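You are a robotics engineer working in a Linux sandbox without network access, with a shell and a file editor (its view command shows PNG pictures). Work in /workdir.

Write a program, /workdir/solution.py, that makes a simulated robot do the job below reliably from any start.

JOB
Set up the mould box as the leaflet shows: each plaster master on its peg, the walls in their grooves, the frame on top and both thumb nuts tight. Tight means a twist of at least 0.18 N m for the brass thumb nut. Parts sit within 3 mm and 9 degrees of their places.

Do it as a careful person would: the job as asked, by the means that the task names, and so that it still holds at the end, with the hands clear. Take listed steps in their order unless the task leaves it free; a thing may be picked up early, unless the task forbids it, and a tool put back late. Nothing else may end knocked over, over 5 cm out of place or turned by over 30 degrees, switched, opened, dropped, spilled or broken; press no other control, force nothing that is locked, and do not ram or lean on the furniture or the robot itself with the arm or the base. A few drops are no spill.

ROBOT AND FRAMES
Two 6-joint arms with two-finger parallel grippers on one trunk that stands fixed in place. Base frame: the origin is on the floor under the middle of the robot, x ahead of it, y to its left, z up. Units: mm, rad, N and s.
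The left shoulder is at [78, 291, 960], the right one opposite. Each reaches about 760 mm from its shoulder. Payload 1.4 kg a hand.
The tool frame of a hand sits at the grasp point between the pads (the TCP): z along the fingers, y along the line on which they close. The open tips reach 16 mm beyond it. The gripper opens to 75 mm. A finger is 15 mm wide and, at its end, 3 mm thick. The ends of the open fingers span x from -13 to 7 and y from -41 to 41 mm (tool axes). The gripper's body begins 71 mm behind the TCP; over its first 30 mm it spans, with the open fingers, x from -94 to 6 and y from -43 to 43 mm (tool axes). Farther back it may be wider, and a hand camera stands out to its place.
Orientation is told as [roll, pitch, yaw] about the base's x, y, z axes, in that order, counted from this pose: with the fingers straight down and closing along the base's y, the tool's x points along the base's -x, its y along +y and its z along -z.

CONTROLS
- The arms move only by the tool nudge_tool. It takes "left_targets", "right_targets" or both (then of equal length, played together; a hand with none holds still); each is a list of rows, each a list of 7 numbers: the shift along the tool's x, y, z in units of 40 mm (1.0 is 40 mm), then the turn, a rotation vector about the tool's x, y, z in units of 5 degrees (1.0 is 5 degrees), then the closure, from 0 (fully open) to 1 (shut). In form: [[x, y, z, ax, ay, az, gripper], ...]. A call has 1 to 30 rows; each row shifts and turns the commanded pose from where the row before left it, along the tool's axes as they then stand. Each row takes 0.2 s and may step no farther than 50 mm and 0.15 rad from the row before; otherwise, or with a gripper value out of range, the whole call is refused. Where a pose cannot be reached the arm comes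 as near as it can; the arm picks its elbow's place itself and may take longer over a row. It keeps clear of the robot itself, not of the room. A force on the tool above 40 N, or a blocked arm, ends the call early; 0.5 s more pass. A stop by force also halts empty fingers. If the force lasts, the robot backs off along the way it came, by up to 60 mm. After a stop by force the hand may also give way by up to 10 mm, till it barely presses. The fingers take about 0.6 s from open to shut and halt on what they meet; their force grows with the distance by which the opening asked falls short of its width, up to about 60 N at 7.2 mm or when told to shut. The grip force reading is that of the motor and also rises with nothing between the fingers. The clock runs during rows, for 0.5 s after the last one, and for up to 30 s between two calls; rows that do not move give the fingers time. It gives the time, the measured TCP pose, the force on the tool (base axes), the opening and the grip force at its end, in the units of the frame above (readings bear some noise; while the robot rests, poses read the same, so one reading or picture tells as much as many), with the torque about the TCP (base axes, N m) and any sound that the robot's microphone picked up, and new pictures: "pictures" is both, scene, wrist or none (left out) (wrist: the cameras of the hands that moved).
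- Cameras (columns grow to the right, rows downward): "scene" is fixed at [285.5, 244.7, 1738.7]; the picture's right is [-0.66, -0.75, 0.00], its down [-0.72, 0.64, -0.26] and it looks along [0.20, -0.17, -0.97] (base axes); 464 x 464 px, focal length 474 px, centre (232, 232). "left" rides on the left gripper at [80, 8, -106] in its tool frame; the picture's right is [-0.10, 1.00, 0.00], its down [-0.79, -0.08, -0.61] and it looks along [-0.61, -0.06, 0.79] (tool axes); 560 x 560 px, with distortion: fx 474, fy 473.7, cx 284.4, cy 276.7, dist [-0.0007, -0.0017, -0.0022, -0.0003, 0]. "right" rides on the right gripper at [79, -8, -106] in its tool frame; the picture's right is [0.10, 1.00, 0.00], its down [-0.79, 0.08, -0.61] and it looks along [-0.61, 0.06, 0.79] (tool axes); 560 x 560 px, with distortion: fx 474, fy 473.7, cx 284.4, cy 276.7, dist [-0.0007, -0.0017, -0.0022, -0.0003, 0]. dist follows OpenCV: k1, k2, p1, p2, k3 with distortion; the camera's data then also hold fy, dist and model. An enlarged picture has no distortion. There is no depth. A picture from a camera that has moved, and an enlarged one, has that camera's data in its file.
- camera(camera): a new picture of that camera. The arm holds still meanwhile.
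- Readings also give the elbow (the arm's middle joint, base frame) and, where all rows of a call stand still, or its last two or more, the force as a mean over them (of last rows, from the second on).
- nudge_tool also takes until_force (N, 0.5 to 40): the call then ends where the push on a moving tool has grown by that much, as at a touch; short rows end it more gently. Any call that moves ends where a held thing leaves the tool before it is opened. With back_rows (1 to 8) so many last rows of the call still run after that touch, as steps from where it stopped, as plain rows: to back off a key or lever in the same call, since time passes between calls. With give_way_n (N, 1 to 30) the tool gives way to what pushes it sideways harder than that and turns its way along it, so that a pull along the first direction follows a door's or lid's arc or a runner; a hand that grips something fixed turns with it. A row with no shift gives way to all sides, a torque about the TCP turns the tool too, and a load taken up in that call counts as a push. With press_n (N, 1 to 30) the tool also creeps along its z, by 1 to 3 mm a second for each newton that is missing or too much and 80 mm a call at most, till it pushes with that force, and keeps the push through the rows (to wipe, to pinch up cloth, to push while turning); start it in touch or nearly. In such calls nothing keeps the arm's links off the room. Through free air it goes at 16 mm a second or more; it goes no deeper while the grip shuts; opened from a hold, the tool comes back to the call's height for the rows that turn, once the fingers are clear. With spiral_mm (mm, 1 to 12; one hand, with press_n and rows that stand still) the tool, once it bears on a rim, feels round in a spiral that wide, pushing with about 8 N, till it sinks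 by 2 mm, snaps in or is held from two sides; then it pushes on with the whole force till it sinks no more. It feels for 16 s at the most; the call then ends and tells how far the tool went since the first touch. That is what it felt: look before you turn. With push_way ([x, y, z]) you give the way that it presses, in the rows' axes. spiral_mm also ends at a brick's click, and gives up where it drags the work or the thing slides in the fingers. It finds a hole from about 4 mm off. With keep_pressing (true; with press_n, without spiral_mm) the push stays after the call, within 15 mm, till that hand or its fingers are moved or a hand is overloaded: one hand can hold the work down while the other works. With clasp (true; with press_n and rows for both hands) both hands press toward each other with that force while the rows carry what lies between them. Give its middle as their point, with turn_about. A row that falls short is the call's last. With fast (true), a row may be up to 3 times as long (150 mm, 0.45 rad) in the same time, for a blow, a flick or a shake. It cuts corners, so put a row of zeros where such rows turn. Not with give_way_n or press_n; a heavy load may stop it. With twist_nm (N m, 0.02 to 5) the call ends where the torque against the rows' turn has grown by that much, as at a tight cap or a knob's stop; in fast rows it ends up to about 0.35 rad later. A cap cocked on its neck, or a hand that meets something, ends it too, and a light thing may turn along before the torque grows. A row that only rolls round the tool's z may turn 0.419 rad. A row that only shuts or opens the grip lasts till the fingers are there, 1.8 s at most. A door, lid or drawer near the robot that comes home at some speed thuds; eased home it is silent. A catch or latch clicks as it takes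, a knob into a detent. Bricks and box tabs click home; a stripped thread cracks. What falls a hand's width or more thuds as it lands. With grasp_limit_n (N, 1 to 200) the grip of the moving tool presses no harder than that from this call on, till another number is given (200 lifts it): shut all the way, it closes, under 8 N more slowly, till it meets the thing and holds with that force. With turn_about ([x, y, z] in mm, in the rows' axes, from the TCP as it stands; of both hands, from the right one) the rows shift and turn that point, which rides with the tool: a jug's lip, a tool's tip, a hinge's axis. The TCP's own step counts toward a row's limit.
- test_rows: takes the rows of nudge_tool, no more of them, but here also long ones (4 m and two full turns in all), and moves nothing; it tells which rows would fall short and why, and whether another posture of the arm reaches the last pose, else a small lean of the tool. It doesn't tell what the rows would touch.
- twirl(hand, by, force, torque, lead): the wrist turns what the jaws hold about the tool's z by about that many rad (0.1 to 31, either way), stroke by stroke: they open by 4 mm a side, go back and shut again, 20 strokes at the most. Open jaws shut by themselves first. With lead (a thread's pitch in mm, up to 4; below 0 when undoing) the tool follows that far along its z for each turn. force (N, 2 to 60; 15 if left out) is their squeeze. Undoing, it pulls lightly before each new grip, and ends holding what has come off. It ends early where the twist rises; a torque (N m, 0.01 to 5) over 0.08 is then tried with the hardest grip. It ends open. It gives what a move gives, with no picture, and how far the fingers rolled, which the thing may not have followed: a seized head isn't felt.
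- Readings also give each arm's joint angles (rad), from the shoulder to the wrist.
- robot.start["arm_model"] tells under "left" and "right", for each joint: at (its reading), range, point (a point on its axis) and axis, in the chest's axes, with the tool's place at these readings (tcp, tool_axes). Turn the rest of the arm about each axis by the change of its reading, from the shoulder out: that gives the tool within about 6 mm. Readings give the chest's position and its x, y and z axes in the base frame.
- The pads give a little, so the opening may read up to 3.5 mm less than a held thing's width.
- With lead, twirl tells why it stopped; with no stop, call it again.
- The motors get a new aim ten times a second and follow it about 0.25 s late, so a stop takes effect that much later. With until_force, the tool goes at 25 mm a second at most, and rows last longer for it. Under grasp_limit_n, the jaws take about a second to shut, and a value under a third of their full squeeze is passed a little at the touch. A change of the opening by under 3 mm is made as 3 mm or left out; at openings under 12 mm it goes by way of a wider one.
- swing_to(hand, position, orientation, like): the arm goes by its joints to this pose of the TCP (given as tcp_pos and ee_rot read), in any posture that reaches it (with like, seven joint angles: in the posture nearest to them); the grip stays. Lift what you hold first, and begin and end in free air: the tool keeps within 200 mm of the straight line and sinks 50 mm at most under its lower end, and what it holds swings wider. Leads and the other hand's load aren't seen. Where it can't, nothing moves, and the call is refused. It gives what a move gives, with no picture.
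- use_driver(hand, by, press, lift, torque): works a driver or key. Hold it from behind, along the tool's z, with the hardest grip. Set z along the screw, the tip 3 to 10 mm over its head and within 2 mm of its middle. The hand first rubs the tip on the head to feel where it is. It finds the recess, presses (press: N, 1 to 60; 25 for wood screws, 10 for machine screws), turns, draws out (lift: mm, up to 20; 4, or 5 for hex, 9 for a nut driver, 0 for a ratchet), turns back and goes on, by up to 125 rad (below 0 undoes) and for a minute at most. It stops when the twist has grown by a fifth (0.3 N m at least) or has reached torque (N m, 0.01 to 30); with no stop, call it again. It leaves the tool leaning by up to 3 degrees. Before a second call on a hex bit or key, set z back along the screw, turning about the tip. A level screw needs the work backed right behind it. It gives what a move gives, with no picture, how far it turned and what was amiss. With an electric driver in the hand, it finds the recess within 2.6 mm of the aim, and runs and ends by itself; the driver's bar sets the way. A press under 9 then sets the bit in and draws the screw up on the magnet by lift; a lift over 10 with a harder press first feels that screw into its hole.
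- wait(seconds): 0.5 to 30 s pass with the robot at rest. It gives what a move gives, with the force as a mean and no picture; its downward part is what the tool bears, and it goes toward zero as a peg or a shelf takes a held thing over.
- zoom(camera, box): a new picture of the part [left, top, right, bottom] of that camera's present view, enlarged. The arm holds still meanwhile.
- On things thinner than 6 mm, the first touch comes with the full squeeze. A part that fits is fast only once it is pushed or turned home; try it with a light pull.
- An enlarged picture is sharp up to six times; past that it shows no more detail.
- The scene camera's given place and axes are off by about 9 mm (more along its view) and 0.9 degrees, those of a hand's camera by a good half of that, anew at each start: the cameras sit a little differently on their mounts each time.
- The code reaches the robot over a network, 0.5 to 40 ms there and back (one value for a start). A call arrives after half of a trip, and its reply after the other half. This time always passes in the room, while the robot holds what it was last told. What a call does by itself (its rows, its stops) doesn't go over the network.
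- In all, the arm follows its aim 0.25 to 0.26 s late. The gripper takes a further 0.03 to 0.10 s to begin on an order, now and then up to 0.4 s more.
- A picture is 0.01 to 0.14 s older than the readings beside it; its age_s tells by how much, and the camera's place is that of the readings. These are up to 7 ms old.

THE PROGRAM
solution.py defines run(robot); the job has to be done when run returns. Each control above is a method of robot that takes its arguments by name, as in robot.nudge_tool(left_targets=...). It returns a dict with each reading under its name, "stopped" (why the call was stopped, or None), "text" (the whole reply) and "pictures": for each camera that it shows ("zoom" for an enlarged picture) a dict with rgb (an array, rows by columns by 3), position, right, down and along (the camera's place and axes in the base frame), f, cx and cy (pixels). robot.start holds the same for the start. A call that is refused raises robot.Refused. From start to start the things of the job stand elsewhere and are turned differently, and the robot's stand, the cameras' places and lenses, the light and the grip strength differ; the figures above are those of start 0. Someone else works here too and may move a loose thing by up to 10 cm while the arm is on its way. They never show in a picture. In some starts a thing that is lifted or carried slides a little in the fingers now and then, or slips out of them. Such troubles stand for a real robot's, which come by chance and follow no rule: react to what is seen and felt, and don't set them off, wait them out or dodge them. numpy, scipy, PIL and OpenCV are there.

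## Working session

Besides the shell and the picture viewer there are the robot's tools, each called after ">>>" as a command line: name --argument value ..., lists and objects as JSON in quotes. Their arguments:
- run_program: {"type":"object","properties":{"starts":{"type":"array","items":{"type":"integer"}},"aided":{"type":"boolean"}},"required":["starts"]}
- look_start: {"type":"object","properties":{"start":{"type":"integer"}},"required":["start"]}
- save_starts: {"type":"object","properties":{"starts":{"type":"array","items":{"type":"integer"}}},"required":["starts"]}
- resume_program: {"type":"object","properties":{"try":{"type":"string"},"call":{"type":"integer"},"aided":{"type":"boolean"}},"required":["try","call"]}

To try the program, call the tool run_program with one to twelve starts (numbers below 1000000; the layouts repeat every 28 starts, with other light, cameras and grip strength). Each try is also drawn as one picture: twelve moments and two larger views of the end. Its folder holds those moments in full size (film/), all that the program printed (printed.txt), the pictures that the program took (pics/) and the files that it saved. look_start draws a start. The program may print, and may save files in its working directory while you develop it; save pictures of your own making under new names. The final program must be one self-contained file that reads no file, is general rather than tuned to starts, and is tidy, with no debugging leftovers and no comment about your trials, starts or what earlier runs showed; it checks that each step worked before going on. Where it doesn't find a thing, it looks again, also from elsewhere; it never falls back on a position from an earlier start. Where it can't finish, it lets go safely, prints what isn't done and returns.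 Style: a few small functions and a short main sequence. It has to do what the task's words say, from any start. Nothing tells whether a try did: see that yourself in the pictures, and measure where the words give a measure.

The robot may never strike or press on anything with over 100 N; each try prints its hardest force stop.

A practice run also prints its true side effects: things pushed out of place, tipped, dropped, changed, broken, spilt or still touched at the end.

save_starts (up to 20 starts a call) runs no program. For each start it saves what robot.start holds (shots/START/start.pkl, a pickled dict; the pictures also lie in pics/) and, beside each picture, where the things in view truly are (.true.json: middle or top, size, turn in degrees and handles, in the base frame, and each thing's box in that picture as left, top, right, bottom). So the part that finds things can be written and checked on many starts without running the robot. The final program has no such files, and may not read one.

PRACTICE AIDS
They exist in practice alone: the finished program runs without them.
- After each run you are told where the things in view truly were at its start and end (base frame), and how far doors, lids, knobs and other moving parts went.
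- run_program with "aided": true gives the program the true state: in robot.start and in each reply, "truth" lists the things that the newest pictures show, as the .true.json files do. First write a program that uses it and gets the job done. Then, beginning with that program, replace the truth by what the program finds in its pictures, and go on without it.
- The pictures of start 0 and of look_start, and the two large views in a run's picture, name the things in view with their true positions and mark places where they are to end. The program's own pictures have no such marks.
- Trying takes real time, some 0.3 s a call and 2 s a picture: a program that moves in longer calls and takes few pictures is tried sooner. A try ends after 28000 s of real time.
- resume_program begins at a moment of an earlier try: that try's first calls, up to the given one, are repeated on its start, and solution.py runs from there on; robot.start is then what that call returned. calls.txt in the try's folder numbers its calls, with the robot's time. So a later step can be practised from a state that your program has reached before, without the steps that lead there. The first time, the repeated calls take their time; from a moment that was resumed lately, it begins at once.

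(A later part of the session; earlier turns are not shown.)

```bash
cd /workdir; ps aux | grep -c "t19" ; wc -l src/*.py; cat src/a_base.py src/b_view.py src/c_shape.py
```

```text
1
  114 src/a_base.py
  182 src/b_view.py
  263 src/c_shape.py
  246 src/d_hand.py
   67 src/dbg.py
  122 src/e_find.py
  214 src/f_bench.py
  215 src/g_plan.py
  337 src/h_skills.py
   92 src/h_znuts.py
  148 src/i_main.py
 2000 total
"""Sets up the mould box: masters on their pegs, walls, frame and thumb nuts.

All places are in the frame of the cutting mat, whose grid tells each wrist picture's true pose.
"""
import collections
import contextlib
import copy
import functools
import itertools

import cv2
import numpy as np
from numpy.linalg import inv
from scipy import fft
from scipy.optimize import linear_sum_assignment
from scipy.spatial import ConvexHull, cKDTree
from scipy.spatial.transform import Rotation

TABLE = 740.0
MAT = 740.3
PITCH = 12.7
UP = np.array([0.0, 0.0, 1.0])
DOWN = np.diag([-1.0, 1.0, -1.0])


class Trouble(Exception):
    """A step could not be done."""


class Lost(Trouble):
    """A thing is not where it was."""


def expect(holds, otherwise, kind=Trouble):
    if not holds:
        raise kind(otherwise)


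def best(fits):
    return max(fits, key=lambda found: found[1])


# ---------------------------------------------------------------- poses

def rot(vector):
    return cv2.Rodrigues(np.array(vector, float))[0]


def rotvec(R):
    return Rotation.from_matrix(R).as_rotvec()


def pose(p=(0, 0, 0), R=np.eye(3)):
    T = np.eye(4)
    T[:3, :3], T[:3, 3] = R, p
    return T


def flat(x, y, yaw=0.0, z=TABLE):
    """The pose of a thing that stands level, or an array of such poses."""
    x, y, c, s, z, o = np.broadcast_arrays(x, y, np.cos(yaw), np.sin(yaw), z, 0.0)
    return np.moveaxis([[c, -s, o, x], [s, c, o, y], [o, o, o + 1, z], [o, o, o, o + 1]], (0, 1), (-2, -1))


def spun(axis, angle):
    """A pose turned about axis 0, 1 or 2, or an array of such poses."""
    order = [*np.roll(range(3), axis + 1), 3]
    return flat(0, 0, angle, 0)[..., order, :][..., order]


def downward(p, yaw, lean=0.0):
    """A tool pose; a lean above zero points the fingers away from the camera's side."""
    return pose(p, rot(UP * yaw) @ rot([0, -lean, 0]) @ DOWN)


def at(T, points):
    return np.asarray(points, float) @ T[:3, :3].T + T[:3, 3]


def raised(T, dz):
    return pose(UP * dz) @ T


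def nudged(T, step):
    """T shifted and turned along its own axes."""
    return T @ pose(step[:3], rot(step[3:]))


def gap(A, B):
    """The shift and the turn from A to B, in the mat's axes."""
    return np.r_[B[:3, 3] - A[:3, 3], rotvec(B[:3, :3] @ A[:3, :3].T)]


def jacobian(pose_of, count):
    """How a pose shifts and turns with each of the numbers that it depends on, near zero."""
    return np.array([gap(pose_of(0 * e), pose_of(e)) * 1e4 for e in 1e-4 * np.eye(count)]).T


def yaw_of(T):
    return np.arctan2(-T[..., 0, 1], T[..., 1, 1])


def levelled(T, z):
    return flat(*T[:2, 3], yaw_of(T), z)


def wrap(x, period=2 * np.pi):
    return x - np.round(x / period) * period


def norm(v):
    return np.linalg.norm(v, axis=-1)


# ---------------------------------------------------------------- pictures

class View:
    """A picture, its lens and its camera's pose T."""

    def __init__(self, picture):
        self.rgb = picture["rgb"]
        self.f = picture["f"]
        self.K = np.array([[self.f, 0, picture["cx"] - 0.5],
                           [0, picture.get("fy", self.f), picture["cy"] - 0.5], [0, 0, 1]])
        self.dist = np.array(picture.get("dist", np.zeros(5)), float)
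        axes = np.array([picture["right"], picture["down"], picture["along"]]).T
        self.T = pose(picture["position"], Rotation.from_matrix(axes).as_matrix())
        blurred = cv2.GaussianBlur(self.rgb.astype("f4"), (0, 0), 0.7)
        self.smooth = cv2.morphologyEx(blurred, cv2.MORPH_OPEN, cv2.getStructuringElement(cv2.MORPH_ELLIPSE, (5, 5)))
        self.hand, self.lines = [], np.zeros((0, 3))

    def hide_hand(self, mount, width, load=()):
        """Notes what the fingers, their rail and the solids of a load hide."""
        solids = [at(inv(mount), s) for s in [CORNERS * [67, 120, 20] + [-45.5, 0, -89.5], *finger_solids(width, FINGER_BACK, 1), *load]]
        self.hand = [hull_planes(solid) for solid in solids]
        self.clear = np.pad(np.ones((548, 548), "f4"), 6)
        for solid in solids:
            cv2.fillConvexPoly(self.clear, cv2.convexHull(self.pixels(solid).astype("i4")), 0)
        self.clear = cv2.erode(self.clear, np.ones((9, 9)))

    def shows(self, points, solids=()):
        local = at(inv(self.T), points)
        shown = (abs(self.pixels(local) - 279.5) < 273).all(1) & (local[:, 2] > 20)
        shown[shown] = ~hidden(np.zeros(3), local[shown], self.hand) & ~hidden(self.T[:3, 3], points[shown], solids)
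        return shown

    def rays(self, pixels):
        p = cv2.undistortPoints(np.asarray(pixels, float).reshape(-1, 1, 2), self.K, self.dist)
        return np.c_[p.reshape(-1, 2), np.ones(len(p))]

    def pixels(self, points):
        """Where points, given in the camera's axes, show."""
        depth = np.maximum(points[..., 2], 5.0)
        x, y = points[..., 0] / depth, points[..., 1] / depth
        k1, k2, p1, p2, _ = self.dist
        r = np.minimum(x * x + y * y, 2)
        k = 1 + k1 * r + k2 * r * r
        bent = np.stack([x * k + 2 * p1 * x * y + p2 * (r + 2 * x * x),
                         y * k + p1 * (r + 2 * y * y) + 2 * p2 * x * y], -1)
        return bent * np.diag(self.K)[:2] + self.K[:2, 2]

    def project(self, points):
        return self.pixels(at(inv(self.T), points))

    def ground(self, pixels, z=TABLE):
        d = self.rays(pixels) @ self.T[:3, :3].T
        return self.T[:3, 3] + d * ((z - self.T[2, 3]) / np.minimum(d[:, 2:], -1e-3))

    def sample(self, image, pixels):
        p = np.asarray(pixels, np.float32)
        grid = p.reshape(len(p), -1, 2)
        found = cv2.remap(image, grid, None, cv2.INTER_LINEAR, borderMode=cv2.BORDER_REPLICATE)
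        return found.reshape(p.shape[:-1] + image.shape[2:])


def line_bits(rgb):
    """Short straight pieces of the mat's lines: middle, direction, strength and length."""
    g = cv2.GaussianBlur(np.log(rgb.astype("f4").mean(2) + 12), (0, 0), 1.3)
    gy, gx = np.gradient(g)
    gxy, gxx = np.gradient(gx)
    gyy = np.gradient(gy, axis=0)
    half = np.hypot((gxx - gyy) / 2, gxy)
    across, along = (gxx + gyy) / 2 - half, (gxx + gyy) / 2 + half
    angle = 0.5 * np.arctan2(-2 * gxy, gyy - gxx)
    nx, ny = np.cos(angle), np.sin(angle)
    t = -(gx * nx + gy * ny) / np.minimum(across, -1e-6)
    colour = cv2.GaussianBlur(rgb.astype("f4"), (0, 0), 2)
    ridge = (across < -0.004) & (abs(along) < -0.25 * across) & (np.maximum(abs(t * nx), abs(t * ny)) < 0.55)
    ridge &= np.ptp(colour, axis=2) < 0.35 * colour.max(2) + 4
    ridge[:4] = ridge[-4:] = ridge[:, :4] = ridge[:, -4:] = False
    label = cv2.connectedComponents(ridge.astype("u1"))[1]
    v, u = np.nonzero(label)
    bit = np.unique(label[v, u] * 1000 + u // 24 * 30 + v // 24, return_inverse=True)[1]
    count = np.bincount(bit)

    def mean(values):
        return np.bincount(bit, values) / count

    x, y = u + (t * nx)[v, u], v + (t * ny)[v, u]
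    dx, dy = x - mean(x)[bit], y - mean(y)[bit]
    xx, yy, xy = mean(dx * dx), mean(dy * dy), mean(dx * dy)
    slope = 0.5 * np.arctan2(2 * xy, xx - yy)
    keep = (count >= 4) & ((xx + yy) / 2 - np.hypot((xx - yy) / 2, xy) < 0.15)
    return (np.c_[mean(x), mean(y)][keep], np.c_[np.cos(slope), np.sin(slope)][keep],
            mean(-across[v, u])[keep], count[keep])


class Grid:
    """The mat's lines as one picture shows them, and the camera pose R, C that lays them on the grid."""

    def __init__(self, view):
        self.f, self.R, self.C = view.f, view.T[:3, :3].copy(), view.T[:3, 3].copy()
        pixels, tangent, strength, count = line_bits(view.rgb)
        rays = view.rays(pixels)
        normal = np.cross(rays, view.rays(pixels + tangent) - rays) @ self.R.T
        d = rays @ self.R.T
        coarse = (self.C[2] - MAT) * norm(d) / np.maximum(d[:, 2] ** 2, 1e-6) / self.f
        weight = np.minimum(strength / 0.02, 1) * np.minimum(count / 12, 1) * (d[:, 2] < -0.15) * (coarse < 2)
        angle = np.arctan2(normal[:, 1], normal[:, 0])
        turn = np.angle((weight * np.exp(4j * angle)).sum()) / 4
        self.R = rot(-UP * turn) @ self.R
        keep = (weight > 0) & (np.cos(4 * (angle - turn)) > 0.6)
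        self.family = (np.cos(2 * (angle - turn)) < 0).astype(int)[keep]
        self.rays, self.weight, self.strength = rays[keep], weight[keep], strength[keep]

    def places(self):
        """Each bit's coordinate across its line, its derivatives by the pose, and its scatter."""
        d, height = self.rays @ self.R.T, self.C[2] - MAT
        slope = d[np.arange(len(d)), self.family] / -d[:, 2]
        by_shift = np.eye(3)[self.family]
        by_shift[:, 2] = slope
        by_ray = by_shift * (height / -d[:, 2:])
        scatter = np.hypot(norm((by_ray @ self.R)[:, :2]) / self.f / 2, 0.3)
        return self.C[self.family] + height * slope, np.c_[by_shift, np.cross(d, by_ray)], scatter

    def improve(self, miss, J, weight, scale, damping):
        w = weight / (1 + (miss / scale) ** 2) ** 2
        H = (J.T * w) @ J
        step = -np.linalg.solve(H + np.diag([1e-2] * 3 + [damping] * 3), (J.T * w) @ miss)
        self.C, self.R = self.C + step[:3], rot(step[3:]) @ self.R
        return H

    def fit_spacing(self):
        """Tilt and height from the spacing of ever more distant pairs of bits."""
        d = self.rays @ self.R.T
        tree = cKDTree(np.c_[d[:, :2] * (self.C[2] - MAT) / -d[:, 2:], self.family * 1e4])
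        for radius in (20, 40, 80, 160):
            pairs = tree.query_pairs(radius, output_type="ndarray")
            a, b = np.random.default_rng(0).permutation(pairs)[:4000].T
            for scale in (5, 3, 2, 1.5):
                x, J, scatter = self.places()
                s = np.hypot(scatter[a], scatter[b])
                self.improve(wrap(x[a] - x[b], PITCH) / s, (J[a] - J[b]) / s[:, None],
                             self.weight[a] * self.weight[b], scale, 1e3)

    def fit_lines(self):
        """The whole pose; returns its information matrix and which bits lie on lines."""
        x, J, scatter = self.places()
        phase = self.weight / scatter ** 2 * np.exp(2j * np.pi * x / PITCH)
        for k in (0, 1):
            self.C[k] -= np.angle(phase[self.family == k].sum()) / (2 * np.pi) * PITCH
        for scale in (4, 3, 2.5, 2, 2):
            x, J, scatter = self.places()
            miss = wrap(x, PITCH) / scatter
            H = self.improve(miss, J / scatter[:, None], self.weight, scale, 1e-2)
        return H, abs(miss) < 2

    def count_lines(self, good, guess):
        """Every fourth line is bold: that and the guessed place tell which line is which."""
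        line = np.round(self.places()[0] / PITCH) % 4
        for k in (0, 1):
            sets = [self.strength[good & (self.family == k) & (line == j)] for j in range(4)]
            bold = np.array([np.minimum(s, 0.08).mean() if len(s) > 3 else np.nan for s in sets])
            clear = not np.isnan(bold).any() and bold.max() > 1.2 * np.sort(bold)[-2]
            if clear:
                self.C[k] -= np.argmax(bold) * PITCH
            self.C[k] = guess[k] + wrap(self.C[k] - guess[k], PITCH * (4 if clear else 1))


def mat_pose(view):
    """The camera's true pose near view.T and its information matrix, or None if too little grid shows."""
    grid = Grid(view)
    if np.bincount(grid.family, minlength=2).min() < 12:
        return None
    grid.fit_spacing()
    H, good = grid.fit_lines()
    grid.count_lines(good, view.T[:3, 3])
    view.grid = (int(good.sum()), round(float(grid.weight[good].sum() / grid.weight.sum()), 2))  #dbg
    if good.sum() < 40 or grid.weight[good].sum() < 0.5 * grid.weight.sum():
        return None
    d = grid.rays @ grid.R.T
    places = grid.C[:2] + d[:, :2] * (grid.C[2] - MAT) / -d[:, 2:]
    view.lines = np.c_[places, grid.family][good & (grid.weight > 0.15)]
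    return pose(grid.C, grid.R), H


# ---------------------------------------------------------------- shapes

GREY = np.array([[1, 1, 1]]) / 3
PLASTER = np.array([[1, 1, 1], [6, 0, -6], [-0.4, -0.4, -0.4]]) / 3
BLUE = np.array([[0, 0, 1], [-1, 0, 1]])
BRASS = np.array([[0.5, 0.5, 0], [0.7, 0.5, -1.2]])
WOOD = np.array([[1, 0, -1]])
METAL = np.array([[1, 1, 1], [-0.5, -0.5, -0.5]]) / 3
CORNERS = np.array(list(itertools.product((-1, 1), repeat=3)))


def oblong(a, b):
    return [(-a, -b), (a, -b), (a, b), (-a, b)]


def ring(radius, count, x=0.0):
    turn = (np.arange(count) + 0.5) * 2 * np.pi / count
    return np.c_[x + radius * np.cos(turn), radius * np.sin(turn)]


def mirrored(half):
    """An outline from its half at x > 0."""
    return [*half, *[(-x, y) for x, y in half[::-1]]]


def block(a, b, low, high, x=0.0, y=0.0):
    """A box as its middle and its half sizes."""
    return np.array([[x, y, (low + high) / 2], [a, b, (high - low) / 2]])


def segment(a, b, out, first, second):
    """Points along an edge, each with its direction, its outward side and its two faces' normals."""
    a, b = np.array(a, float), np.array(b, float)
    length = norm(b - a)
    count = int(np.clip(length / 1.5, 1, 12 + length / 5))
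    share = 0.5 + (np.arange(count) - (count - 1) / 2) / count * max(1 - 1.5 / length, 0)
    return [np.array([a + s * (b - a), (b - a) / length, out, first, second]) for s in share]


def prism(outline, high, low=None):
    """The edges of an upright prism with an anticlockwise outline; without low, of its top alone."""
    corner = np.c_[outline, np.zeros(len(outline))]
    after = np.roll(corner, -1, 0)
    side = np.cross(after - corner, UP) / norm(after - corner)[:, None]
    edges = [e for a, b, n in zip(corner, after, side) for e in segment(a + UP * high, b + UP * high, n, UP, n)]
    for a, b, n, before in zip(corner, after, side, np.roll(side, 1, 0)) if low is not None else ():
        edges += segment(a + UP * low, b + UP * low, -UP, -UP, n)
        edges += segment(a + UP * low, a + UP * high, n + before, before, n)
    return edges


def skin(box, step=5.0):
    """Points on the top and the sides of a box."""
    axes = [np.linspace(-1, 1, int(2 * half / step) + 2) for half in box[1]]
    points = np.stack(np.meshgrid(*axes), -1).reshape(-1, 3)
    return box[0] + box[1] * points[(abs(points[:, :2]).max(1) == 1) | (points[:, 2] == 1)]


class Shape:
    """Edges that show in pictures, the colours that tell them, and boxes that stand for the bulk.

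    Plain edges show from all sides, rim edges only where they bound the shape's outline.
    """

    def __init__(self, plain, rim, boxes, colours, period, rough=0.0):
        self.edges, self.rim = np.array(plain + rim), np.arange(len(plain + rim)) >= len(plain)
        self.boxes, self.colours, self.period, self.rough = np.array(boxes), colours, period, rough
        corners = (self.boxes[:, None, 0] + self.boxes[:, None, 1] * CORNERS).reshape(-1, 3)
        self.size, self.skin = corners.max(0), np.concatenate([skin(box) for box in self.boxes])


def wall_shape(outline, half):
    """The short edges at a wall's ends count several times, since they alone tell its height in the hand."""
    top, flanks = prism(outline, 44), prism(oblong(half, 3), 44, 0)[len(prism(oblong(half, 3), 44)):]
    top, flanks = (edges + 3 * [e for e in edges if abs(e[1, 1]) > 0.9 and abs(e[0, 0]) > half - 1] for edges in (top, flanks))
    return top, flanks, [block(half, 3, 0, 44)], BLUE


def plaster(outlines, boxes, period):
    """The masters' edges are rounded, so their outline lies a little inside their boxes."""
    return Shape([], sum((prism(o, high - 0.5, low + 0.5) for o, low, high in outlines), []), boxes, PLASTER, period, 0.4)


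GROOVE_FLOOR, PLATE_TOP, PEG_TOP, WALL_TOP, FRAME_TOP, STUD_TOP = 8.0, 14.0, 20.0, 52.0, 58.0, 72.0
STUD_X, THREAD, REST_TOP, SLOT_FLOOR, SLOTS = 81.0, 6.0, 14.0, 5.0, (63, 21, -21, -63)
GROOVE = mirrored([(68.5, -42.5), (68.5, -35.5), (62.5, -35.5), (62.5, 35.5), (68.5, 35.5), (68.5, 42.5)])
NOTCHED = mirrored([(55.5, -3), (55.5, -0.5), (62.5, -0.5), (62.5, -3), (68, -3), (68, 3)])
PLATE = Shape(prism(oblong(98, 62), 14) + prism(GROOVE[::-1], 14) + prism(oblong(55.5, 35.5), 14), [],
              [block(98, 62, 0, 14), block(3, 3, 14, 72, -81), block(3, 3, 14, 72, 81)], GREY, 2 * np.pi)
LONG_WALL = Shape(*wall_shape(NOTCHED, 68), 2 * np.pi)
SHORT_WALL = Shape(*wall_shape(oblong(38, 3), 38), np.pi)
FRAME = Shape(prism(mirrored([(68, -46), (68, -15), (92, -15), (92, 15), (68, 15), (68, 46)]), 6)
              + prism(oblong(53, 33)[::-1], 6) + prism(ring(3.75, 8, 81)[::-1], 6) + prism(ring(3.75, 8, -81)[::-1], 6), [],
              [block(68, 6.5, 0, 6, 0, 39.5 * s) for s in (1, -1)] + [block(7.5, 46, 0, 6, 60.5 * s) for s in (1, -1)]
              + [block(12, 15, 0, 6, 80 * s) for s in (1, -1)], METAL, np.pi)
NUT = Shape(prism(ring(14, 12), 15) + prism(ring(3.4, 8)[::-1], 15), [], [block(12, 12, 0, 15)], BRASS, np.pi / 6)
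HOLDER = Shape(prism(oblong(50, 85), 19), [], [block(50, 85, 0, 19)], WOOD, np.pi)
REST = Shape(prism(oblong(66, 6), 5), [], [block(6, 50, 0, 14, 60 * s) for s in (1, -1)] + [block(66, 6, 0, 5)], WOOD, np.pi)
WALL_BLOCK = plaster([(oblong(18.6, 6.1), 0, 19)], [block(19, 6.5, 0, 19)], np.pi)
DOUBLE_STEP = plaster([(oblong(12.1, 12.1), 0, 12), (np.add(oblong(12.1, 5.85), (0, 6.25)), 11, 22)],
                      [block(12.5, 12.5, 0, 12), block(12.5, 6.25, 12, 22, 0, 6.25)], 2 * np.pi)
COLUMN = Shape([], prism(ring(10.7, 48), 24, 0), [block(9, 9, 0, 24)], PLASTER, np.pi / 6, 0.3)
FLOOR = plaster([(oblong(12.1, 12.1), 0, 12)], [block(12.5, 12.5, 0, 12)], np.pi / 2)
SMALL_SHAPES = (WALL_BLOCK, DOUBLE_STEP, COLUMN, FLOOR, NUT)
KINDS = [("plate", PLATE), ("holder", HOLDER), ("rest", REST), ("frame", FRAME), *[("long wall", LONG_WALL)] * 2,
         *[("short wall", SHORT_WALL)] * 2, ("wall block", WALL_BLOCK), ("double step", DOUBLE_STEP), ("column", COLUMN),
         ("floor square", FLOOR), *[("thumb nut", NUT)] * 2]

FINGER_Z = np.array([16, 15, 10, 0, -10, -20, -30, -40, -57, -71])
FINGER_BACK = np.array([-5, -6, -10.9, -19.2, -25.4, -31.8, -36.7, -48, -75, -94])
FINGER_THICK = np.array([2.6, 2.8, 3.6, 5.45, 7.1, 11.1, 15.4, 19.5, 27, 30])


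def finger_outline(width):
    """The edges of the fingers as the hand's camera sees them."""
    edges = []
    for s in (1, -1):
        inner = np.c_[FINGER_BACK, np.zeros(10), FINGER_Z][5::-1]
        outer = np.c_[np.full(10, 6), FINGER_THICK, FINGER_Z][:8]
        line = (np.r_[inner, [[6, 0, 16]], outer] + [0, width / 2, 0]) * [1, s, 1]
        outs = [(0, -s, 0)] * 6 + [(1, 0, 1)] + [(0, s, 0)] * 7
        for a, b, out in zip(line, line[1:], outs):
            edges += segment(a, b, out, -UP, -UP)
    return Shape(edges, [], [block(0, 0, 0, 0)], -GREY, 0)


def finger_solids(width, backs, margin=0.0):
    """The corners of convex pieces that make up the fingers, in tool axes; behind the pads they stand farther apart."""
    levels = np.c_[FINGER_Z + margin, backs - margin, FINGER_THICK + margin]
    return [np.array([(x, s * (width / 2 + y), z) for z, back, thick in levels[part]
                      for x in (6 + margin, back) for y in (inner * margin, thick)])
            for s in (1, -1) for part, inner in ((slice(0, 5), -0.6), (slice(4, 7), -0.6), (slice(6, 10), 1.2))]


def hull_planes(corners):
    return np.unique(ConvexHull(corners).equations.round(4), axis=0)


def box_planes(T, box):
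    normals = np.r_[T[:3, :3].T, -T[:3, :3].T]
    return np.c_[normals, -normals @ at(T, box[0]) - np.tile(box[1], 2)]


def hidden(eye, points, solids, beyond=1.0):
    """Which points lie behind a solid, given by its planes."""
    found = np.zeros(len(points), bool)
    for planes in solids:
        rate, room = (points - eye) @ planes[:, :3].T, -(planes[:, :3] @ eye + planes[:, 3])
        t = room / np.where(abs(rate) < 1e-9, 1e-9, rate)
        found |= np.where(rate < 0, t, 0).max(1) < np.where(rate >= 0, t, beyond).min(1).clip(None, beyond)
    return found


# ---------------------------------------------------------------- laying shapes on pictures

def visible_edges(shape, T, view, solids):
    """Which edge points of a shape show in a view."""
    eye, P = at(inv(T), view.T[:3, 3]), shape.edges[:, 0]
    facing = np.einsum("nfk,nk->nf", shape.edges[:, 3:], eye - P) > 0
    shown = facing.any(1) & ~(shape.rim & facing.all(1))
    own = [box_planes(np.eye(4), box - [[0], [1.7]]) for box in shape.boxes]
    shown[shown & shape.rim] = ~hidden(eye, P[shown & shape.rim], own, 9)
    shown[shown] = view.shows(at(T, P[shown]), solids)
    return shown


def edge_pixels(shape, T, view, shown):
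    """For edge points: their places, their pixels, the edge's direction and outward side there, and how it moves."""
    P, along, out = at(T, shape.edges[shown, 0]), *(shape.edges[shown, k] @ T[:3, :3].T for k in (1, 2))
    u = view.project(P)
    tangent = view.project(P + along) - u
    tangent /= norm(tangent)[:, None] + 1e-9
    normal = tangent[:, ::-1] * [1, -1]
    moves = np.stack([((view.project(P + e * 0.1) - u) * normal).sum(1) * 10 for e in np.eye(3)], 1)
    sign = np.where((moves * out).sum(1) < 0, -1, 1)[:, None]
    return P, u, tangent, normal * sign, moves * sign


def contrast_of(drop, floor):
    """From 0 to 1, how clear a drop in colour is where the picture has a given brightness."""
    return np.maximum(drop, 0) / (np.maximum(drop, 0) + 0.15 * floor + 5)


def edge_misses(shape, T, view, shown, reach):
    """For edge points: their places, how their pixels move, the way (px) to the likeliest edge, its contrast."""
    P, u, tangent, normal, moves = edge_pixels(shape, T, view, shown)
    span = max(reach * np.median(norm(moves)), 2.0)
    step = max(0.5, span / 16)
    offsets = np.arange(-int(span / step) - 5, int(span / step) + 6) * step
    line = u[:, None] + offsets[:, None] * normal[:, None]
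    profile = sum(view.sample(view.smooth, line + k * tangent[:, None]) for k in (-1.5, 0, 1.5)) / 3
    level = profile.mean(2)
    tones = profile @ shape.colours.T
    drop = (tones[:, :-4] + tones[:, 1:-3] - tones[:, 3:-1] - tones[:, 4:]).max(2) / 2
    offsets, floor = offsets[3:-3], np.minimum(level[:, 1:-5], level[:, 5:-1])
    before, middle, after = drop[:, :-2], drop[:, 1:-1], drop[:, 2:]
    contrast = contrast_of(middle, floor)
    merit = contrast ** 2 * (middle >= before) * (middle >= after) * np.exp(-0.7 * (offsets / span) ** 2)
    best = np.arange(len(P)), merit.argmax(1)
    bend = np.minimum(before + after - 2 * middle, -1e-6)[best]
    miss = offsets[best[1]] + step * np.clip((before - after)[best] / (2 * bend), -1, 1)
    return P, moves, miss, contrast[best] * (merit[best] > 0), np.hypot(0.7, (0.1 + shape.rough) * norm(moves))


def fit(shape, T, views, spread, reach=4.0, solids=(), about=None, riders=()):
    """The pose near T that lays a shape on the views' edges, and which share of its edges is found there.

    The spread tells how far it may shift along and turn about the axes of the pose about.
    Riders (shape, place on it, solids that may hide it) move with it and count too.
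    """
    about = T if about is None else about
    spread, held, change = np.array(spread, float), inv(about) @ T, np.zeros(6)
    reaches = [r for r in reach * 0.6 ** np.arange(8) if r > 1.2] + [1.2, 1.0]
    for k, r in enumerate(reaches):
        if k in (0, len(reaches) - 2):
            sights = [(s, place, v, visible_edges(s, T @ place, v, hiding))
                      for s, place, hiding in [(shape, np.eye(4), solids), *riders] for v in views]
        found = [edge_misses(s, T @ place, v, shown, r) for s, place, v, shown in sights if shown.sum() > 3]
        if sum(len(f[0]) for f in found) < 12:
            return T, 0.0
        P, moves, miss, contrast, noise = map(np.concatenate, zip(*found))
        pivot = nudged(about, change)
        push = moves @ pivot[:3, :3]
        J = np.c_[push, np.cross(at(inv(pivot), P), push)] * spread
        step = np.zeros(6)
        for wide in (0.6, 0.35, 0.25):
            outlying = (miss - J @ step) / np.maximum(noise, wide * r * norm(moves))
            weight = 0.3 * (contrast / noise / (1 + outlying ** 2)) ** 2
            step = np.linalg.solve((J.T * weight) @ J + np.eye(6), (J.T * weight) @ miss - change / np.maximum(spread, 1e-9))
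        change = change + step * spread
        T = nudged(about, change) @ held
    agrees = np.exp(-0.5 * ((miss - J @ step) / (1.3 * noise)) ** 2)
    return T, float((agrees * np.minimum(contrast / 0.6, 1)).sum() / max(len(P), 28))


def scan(shape, T, views, reach, solids=()):
    """The pose within a reach and an eighth of a turn of T at which a small thing's outline stands out most."""
    steps = np.arange(-reach, reach + 1, 2.0)
    shifts, found = np.stack(np.meshgrid(steps, steps, [0]), -1).reshape(-1, 1, 3), []
    for U in T @ flat(0, 0, np.arange(-3, 4) * np.pi / 12 if shape.period > 1 else np.zeros(1), 0):
        contrasts = [np.zeros((len(shifts), 1))]
        for view, shown in ((view, visible_edges(shape, U, view, solids)) for view in views):
            if shown.sum() > 3:
                P, _, _, normal, moves = edge_pixels(shape, U, view, shown)
                u, across = view.project(P + shifts), normal * np.maximum(1.3 * norm(moves), 1.5)[:, None]
                inside, outside = (view.sample(view.smooth, u + s * across) for s in (-1, 1))
                contrasts.append(contrast_of(((inside - outside) @ shape.colours.T).max(2), np.minimum(inside, outside).mean(2)))
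        score = np.hstack(contrasts).mean(1)
        found.append((pose(shifts[score.argmax(), 0]) @ U, score.max()))
    return best(found)[0]


def true_mount(views, mount):
    """The camera's true place on the hand, from the open fingers' outline in the mean of several views."""
    mean = copy.copy(views[0])
    mean.smooth = (np.mean([np.log(v.smooth + 10) for v in views], axis=0) - 3) * 110
    mean.T, mean.hand, shape = mount, [], finger_outline(JAW)
    shifts = [mount[:3, :3] @ (x, y, 0) for x in (-6, 0, 6) for y in (-6, 0, 6)]
    fits = [fit(shape, pose(s), [mean], [5, 5, 5, 0.006, 0.006, 0.006], 6, about=mount) for s in shifts]
    T, score = best(fits)
    return inv(T) @ mount, score
```

```bash
cd /workdir; cat src/d_hand.py
```

```text
# ---------------------------------------------------------------- arms

UPPER_ARM, FOREARM, ELBOW_BEND, WRIST = 264.0, 252.26, 0.24, 74.0
TOOL_OFFSET = np.array([44.0, 0.0, 166.3])
LOWEST = np.array([-2.5, -1.45, 0.1, -1.50, 0.3, -2.02])
HIGHEST = np.array([2.9, 2.0, 2.95, 1.50, 2.85, 2.02])
STICTION = np.array([0.008, 0.027, 0.011, 0.013, 0.013, 0.013])
MOST_STICTION = np.array([0.028, 0.05, 0.028, 0.028, 0.028, 0.028])
SAG = np.array([0.0, 0.004, 0.0, 0.0, 0.0, 0.0])
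LOOSENESS = np.r_[0.003, 0.004, 0.004, 0.008, 0.006, 0.006]
JAW = 75.0
HAND_POINTS, NEAREST = np.array([(-40, 0, -85, 1), (88, 0, -145, 1), (-44, 0, -166, 1)]).T, np.array([242, 178, 215])


def forward(q, side):
    """The tool's poses for joint angles q; side is 1 for the left arm, -1 for the right."""
    turn, shoulder, elbow, wrist, swing, roll = np.moveaxis(q, -1, 0)
    links = (UPPER_ARM, shoulder), (FOREARM, shoulder + elbow - ELBOW_BEND), (WRIST, shoulder + elbow + wrist)
    r, z = (sum(length * part(angle) for length, angle in links) for part in (np.sin, np.cos))
    arm = flat(60, 300 * side, -side * turn, 960 + z) @ flat(20 + r, 0, 0, 0) @ spun(1, links[2][1] - np.pi)
    return arm @ spun(0, side * (swing - np.pi / 2)) @ spun(2, side * roll) @ pose(DOWN @ TOOL_OFFSET, DOWN)


def inverse(T, side):
    """Joint angles for tool poses, and how far (mm) the arm is from being stretched out."""
    R = T[..., :3, :3]
    x, y, z = np.moveaxis(T[..., :3, 3] - R @ TOOL_OFFSET - [60, 300 * side, 960], -1, 0)
    heading = np.arctan2(y, x)
    R = flat(0, 0, -heading)[..., :3, :3] @ R
    pitch, swing = np.arctan2(R[..., 0, 2], R[..., 2, 2]) % (2 * np.pi), np.arcsin(np.clip(R[..., 1, 2], -1, 1))
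    r, z = np.hypot(x, y) - 20 - WRIST * np.sin(pitch), z - WRIST * np.cos(pitch)
    span = np.hypot(r, z)
    elbow = np.arccos(np.clip((span ** 2 - UPPER_ARM ** 2 - FOREARM ** 2) / (2 * UPPER_ARM * FOREARM), -1, 0.99))
    shoulder = np.arctan2(r, z) - np.arctan2(FOREARM * np.sin(elbow), UPPER_ARM + FOREARM * np.cos(elbow))
    q = [-side * heading, shoulder, elbow + ELBOW_BEND, pitch - shoulder - elbow - ELBOW_BEND,
         np.pi / 2 + side * swing, side * np.arctan2(-R[..., 1, 0], R[..., 1, 1])]
    return np.stack(q, -1), UPPER_ARM + FOREARM - span


class Arm:
    """One arm: where its tool truly is, and moves that allow for the friction of its joints."""

    def __init__(self, robot, name):
        self.robot, self.name, self.side = robot, name, 1 if name == "left" else -1
        self.closure, self.lead, self.kick, self.idle_twists = 0.0, 0.8 * STICTION, STICTION.copy(), [0.12]
        self.read(robot.start)
        self.mount = inv(self.told) @ View(robot.start["pictures"][name]).T
        self.error = np.zeros(15)
        self.doubt = np.diag(np.r_[0.012, 0.012, 0.012, 0.04, 0.03, 0.05, 20, 20, 3, [4] * 3, [0.008] * 3] ** 2)
        self.seen_at, self.aim, self.sent_to, self.failed = self.q, self.told, self.told, []

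    def read(self, reply):
        def get(key):
            return np.array(reply[f"{self.name}_{key}"], float)

        self.told = pose(get("tcp_pos"), Rotation.from_euler("xyz", get("ee_rot")).as_matrix() @ DOWN)
        self.width, self.push = float(get("width")), np.r_[get("force"), get("torque")]
        q = np.delete(get("joint angles"), 2)
        trust = np.array([10, 10, 10, 2e3, 2e3, 2e3])
        J = jacobian(lambda change: forward(q + change, self.side), 6) * trust[:, None]
        self.q = q + np.linalg.solve(J.T @ J + np.eye(6) * 1600 ** 2, J.T @ (gap(forward(q, self.side), self.told) * trust))

    # The error holds six joint offsets, a shift of the arm's foot and a pose error of the tool.

    def true_pose(self, q, error=None):
        e = self.error if error is None else error
        return nudged(pose(e[6:9]) @ forward(q + e[:6], self.side), e[9:])

    def joints(self, T):
        e = self.error
        q, spare = inverse(pose(-e[6:9]) @ T @ inv(nudged(np.eye(4), e[9:])), self.side)
        return q - e[:6], spare

    @property
    def tool(self):
        return self.true_pose(self.q)

    T = tool

    def slack(self, T):
        """How easily the arm takes poses: below zero they are out of reach."""
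        q, spare = self.joints(T)
        return np.min([spare - 1.3, 200 * np.minimum(q - LOWEST, HIGHEST - q).min(-1), 2 * self.off_trunk(q)], axis=0)

    def off_trunk(self, q):
        """How much nearer to its own trunk the robot lets the hand come."""
        return (forward(q, self.side)[..., 0, :] @ HAND_POINTS - NEAREST).min(-1)

    def failures(self, T):
        """How often a step went wrong over or under a tool pose."""
        return sum(norm(gap(T, U)[:2]) < 20 and norm(gap(T, U)[3:]) < 0.22 for U in self.failed)

    def correct(self, J, miss, noise):
        """A Kalman step on the error."""
        gain = self.doubt @ J.T @ inv(J @ self.doubt @ J.T + noise)
        self.error = self.error + gain @ miss
        self.doubt = self.doubt - gain @ J @ self.doubt

    def calibrate(self, views):
        """Finds where the camera truly sits from the open fingers in these views."""
        mount, score = true_mount(views, self.mount)
        note(self.name, "mount", (inv(self.mount) @ mount)[:3, 3], score)  #dbg
        self.error[9:] = gap(np.eye(4), nudged(np.eye(4), self.error[9:]) @ self.mount @ inv(mount))
        self.mount = mount
        self.correct(np.eye(15)[9:], -self.error[9:], np.diag(np.r_[[1.0] * 3, [0.006] * 3] ** 2))
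        for view in views:
            view.hide_hand(mount, JAW)

    def learn(self, camera, information):
        """Corrects the error by a true pose of the camera."""
        moved = np.minimum(abs(self.q - self.seen_at) / 0.03 + 0.3, 1) + abs(self.q - self.seen_at)
        self.doubt[:6, :6] += np.diag((LOOSENESS * moved) ** 2)
        self.seen_at = self.q
        J = jacobian(lambda change: self.true_pose(self.q, self.error + change) @ self.mount, 15)
        self.correct(J, gap(self.tool @ self.mount, camera), 0.2 * inv(information + 1e-6 * np.eye(6)))

    def look(self):
        """A picture from the hand's camera, placed by the mat's grid."""
        return self.place_view(View(self.robot.camera(camera=self.name)["pictures"][self.name]))

    def place_view(self, view):
        view.T = self.tool @ self.mount
        found = mat_pose(view)
        before = view.T  #dbg
        if found:
            self.learn(*found)
        view.T = self.tool @ self.mount
        view.hide_hand(self.mount, self.width)
        keep_view(self, view, before, found)  #dbg
        return view

    def ease(self):
        """Commands the pose that the arm has, in absolute terms, so that the aim is known afterwards."""
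        self.aim = forward(self.q - SAG, self.side)
        angles = Rotation.from_matrix(self.aim[:3, :3] @ DOWN).as_euler("xyz")
        before = self.q  #dbg
        self.read(self.robot.swing_to(hand=self.name, position=self.aim[:3, 3].tolist(), orientation=angles.tolist(),
                                      like=np.insert(self.q, 2, 0).tolist()))
        if abs(self.q - before).max() > 0.01: note(" EASE", ((self.q - before) * 1e3).astype(int))  #dbg

    def rows(self, aims):
        rows = []
        for q in aims:
            T = forward(q - SAG, self.side)
            whole = gap(self.aim, T)
            parts = int(max(norm(whole[:3]) / 49, norm(whole[3:]) / 0.148)) + 1
            for _ in range(parts):
                R = self.aim[:3, :3]
                step = np.r_[R.T @ whole[:3], R.T @ whole[3:]] / parts
                rows.append([*(step[:3] / 40).tolist(), *(np.degrees(step[3:]) / 5).tolist(), self.closure])
                self.aim = nudged(self.aim, step)
        return rows

    def play(self, aims, **options):
        """Commands these joint angles one after the other."""
        rows = self.rows(aims)
        for k in range(0, len(rows), 30):
            reply = self.robot.nudge_tool(**{f"{self.name}_targets": rows[k:k + 30]}, **options)
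            self.read(reply)
            if reply["stopped"] or "out of reach" in reply["text"]:
                note("STOP")  #dbg
                self.ease()
                expect(not reply["stopped"], f"the {self.name} hand lost its load or met something", Lost)
                return False
        return True

    def grind(self, path):
        """Follows joint angles from the first on, and keeps up the push that they make."""
        self.play(path[1:] + np.clip(np.diff(path, axis=0) / 0.001, -1, 1) * self.lead)

    def follow(self, path, free=True):
        """Follows joint angles with each joint led by its friction, which a move in free air helps to tell."""
        path = np.array([self.q, *path])
        way = np.clip(np.diff(path, axis=0) / 0.003, -1, 1)
        led, last = path[1:] + way * self.lead, path[-1] - path[-2]
        done = self.play([*led[:-1], *(led[-1] - s * last for s in (0.4, 0.1, 0)), path[-1]])
        if done and free:
            over = (self.q - path[-1]) * way[-1] * (abs(last) > 0.006)
            self.lead = np.clip(self.lead - 0.3 * over, 0.3 * STICTION, MOST_STICTION)
            _MOVES.append((self.name, path[-1], last, self.q - path[-1], self.lead))  #dbg
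        return done

    def towards(self, T):
        """The joint angles that come nearest to a pose."""
        return np.clip(self.joints(pose((max(-self.off_trunk(self.joints(T)[0]), 0), 0, 0)) @ T)[0], LOWEST, HIGHEST)

    def line(self, T, start=None, step=25.0):
        """Joint angles along the straight way to a pose."""
        start = self.tool if start is None else start
        whole = gap(start, T)
        count = int(max(norm(whole[:3]) / step, norm(whole[3:]) / 0.1)) + 1
        return [self.towards(pose(start[:3, 3] + s * whole[:3], rot(s * whole[3:]) @ start[:3, :3]))
                for s in np.arange(1, count + 1) / count]

    def arc(self, T, start, fine=1):
        """Joint angles along a sweep to a pose, with the height changing evenly."""
        first, last = self.towards(start), self.towards(T)
        count = int(fine * max(norm(gap(start, T)[:3]) / 38, abs(last - first).max() / 0.125)) + 1
        path = []
        for s in np.r_[np.arange(1, count) / count, 1 - 0.25 / count, 1]:
            between = self.true_pose(first + s * (last - first))
            between[2, 3] = start[2, 3] + s * (T[2, 3] - start[2, 3])
            path.append(self.towards(between))
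        return path

    def go(self, T, step=20.0, free=True):
        done = self.follow(self.line(T, step=step), free)
        note(" go", gap(self.tool, T)[:3], ((self.q - self.joints(T)[0]) * 1e3).astype(int))  #dbg
        return done

    def settle(self, T, point=(0, 0, 0), within=(0.4, 1.5, 0.015), tries=5):
        """Pulses the joints till a point of the tool is where pose T has it: sideways, in height, in turn."""
        limits = np.array([within[0], within[0], within[1], within[2], within[2], within[2]])
        for _ in range(tries):
            miss = gap(self.tool @ pose(point), T @ pose(point)) / limits
            if max(norm(miss[:2]), abs(miss[2:]).max()) < 1:
                return True
            J = jacobian(lambda change: self.true_pose(self.q + change) @ pose(point), 6) / limits[:, None]
            free = np.ones(6, bool)
            for least in ([0, 0.005, 0, 0, 0, 0], [0.002, 0.005, 0.006, 0, 0, 0], [0.002, 0.005, 0.006, 0.001, 0.001, 0.002], 0):
                change = np.zeros(6)
                change[free] = np.linalg.solve(J[:, free].T @ J[:, free] + 1e3 * np.eye(free.sum()), J[:, free].T @ miss)
                free &= abs(change) >= least
            goal = self.q + change
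            led = goal + np.sign(change) * self.kick
            self.play([led, led, goal])
            short = np.sign(change) * (goal - self.q)
            self.kick = np.clip(self.kick + short * np.where(short > 0.8 * abs(change), 0.7, 0.3), 0.5 * STICTION, MOST_STICTION)
            note(" pulse", (miss * limits)[:3], (change * 1e3).astype(int), ((self.q - goal) * 1e3).astype(int))  #dbg
        return False

    def stir(self, T, size):
        """Presses toward a pose while the wrist feels round in a spiral."""
        q = self.towards(T)
        q += np.sign(q - self.towards(raised(T, 10))) * self.lead * [0, 1, 1, 0, 0, 0]
        angle = np.arange(1, 25) * np.pi / 4
        spiral = np.c_[np.zeros((24, 3)), 0.7 * np.cos(angle), np.sin(angle), 0.5 * np.sin(1.5 * angle)]
        self.play([*(q + size * np.minimum(0.4 + angle / 20, 1)[:, None] * spiral), q])

    def grip(self, width, **options):
        self.closure = float(np.clip(1 - width / JAW, 0, 1))
        reply = self.robot.nudge_tool(**{f"{self.name}_targets": [[0] * 6 + [self.closure]]}, **options)
        self.read(reply)
        if width < 70: note(" grip", width, "->", self.width, reply[f"{self.name}_grasp_force"])  #dbg
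```

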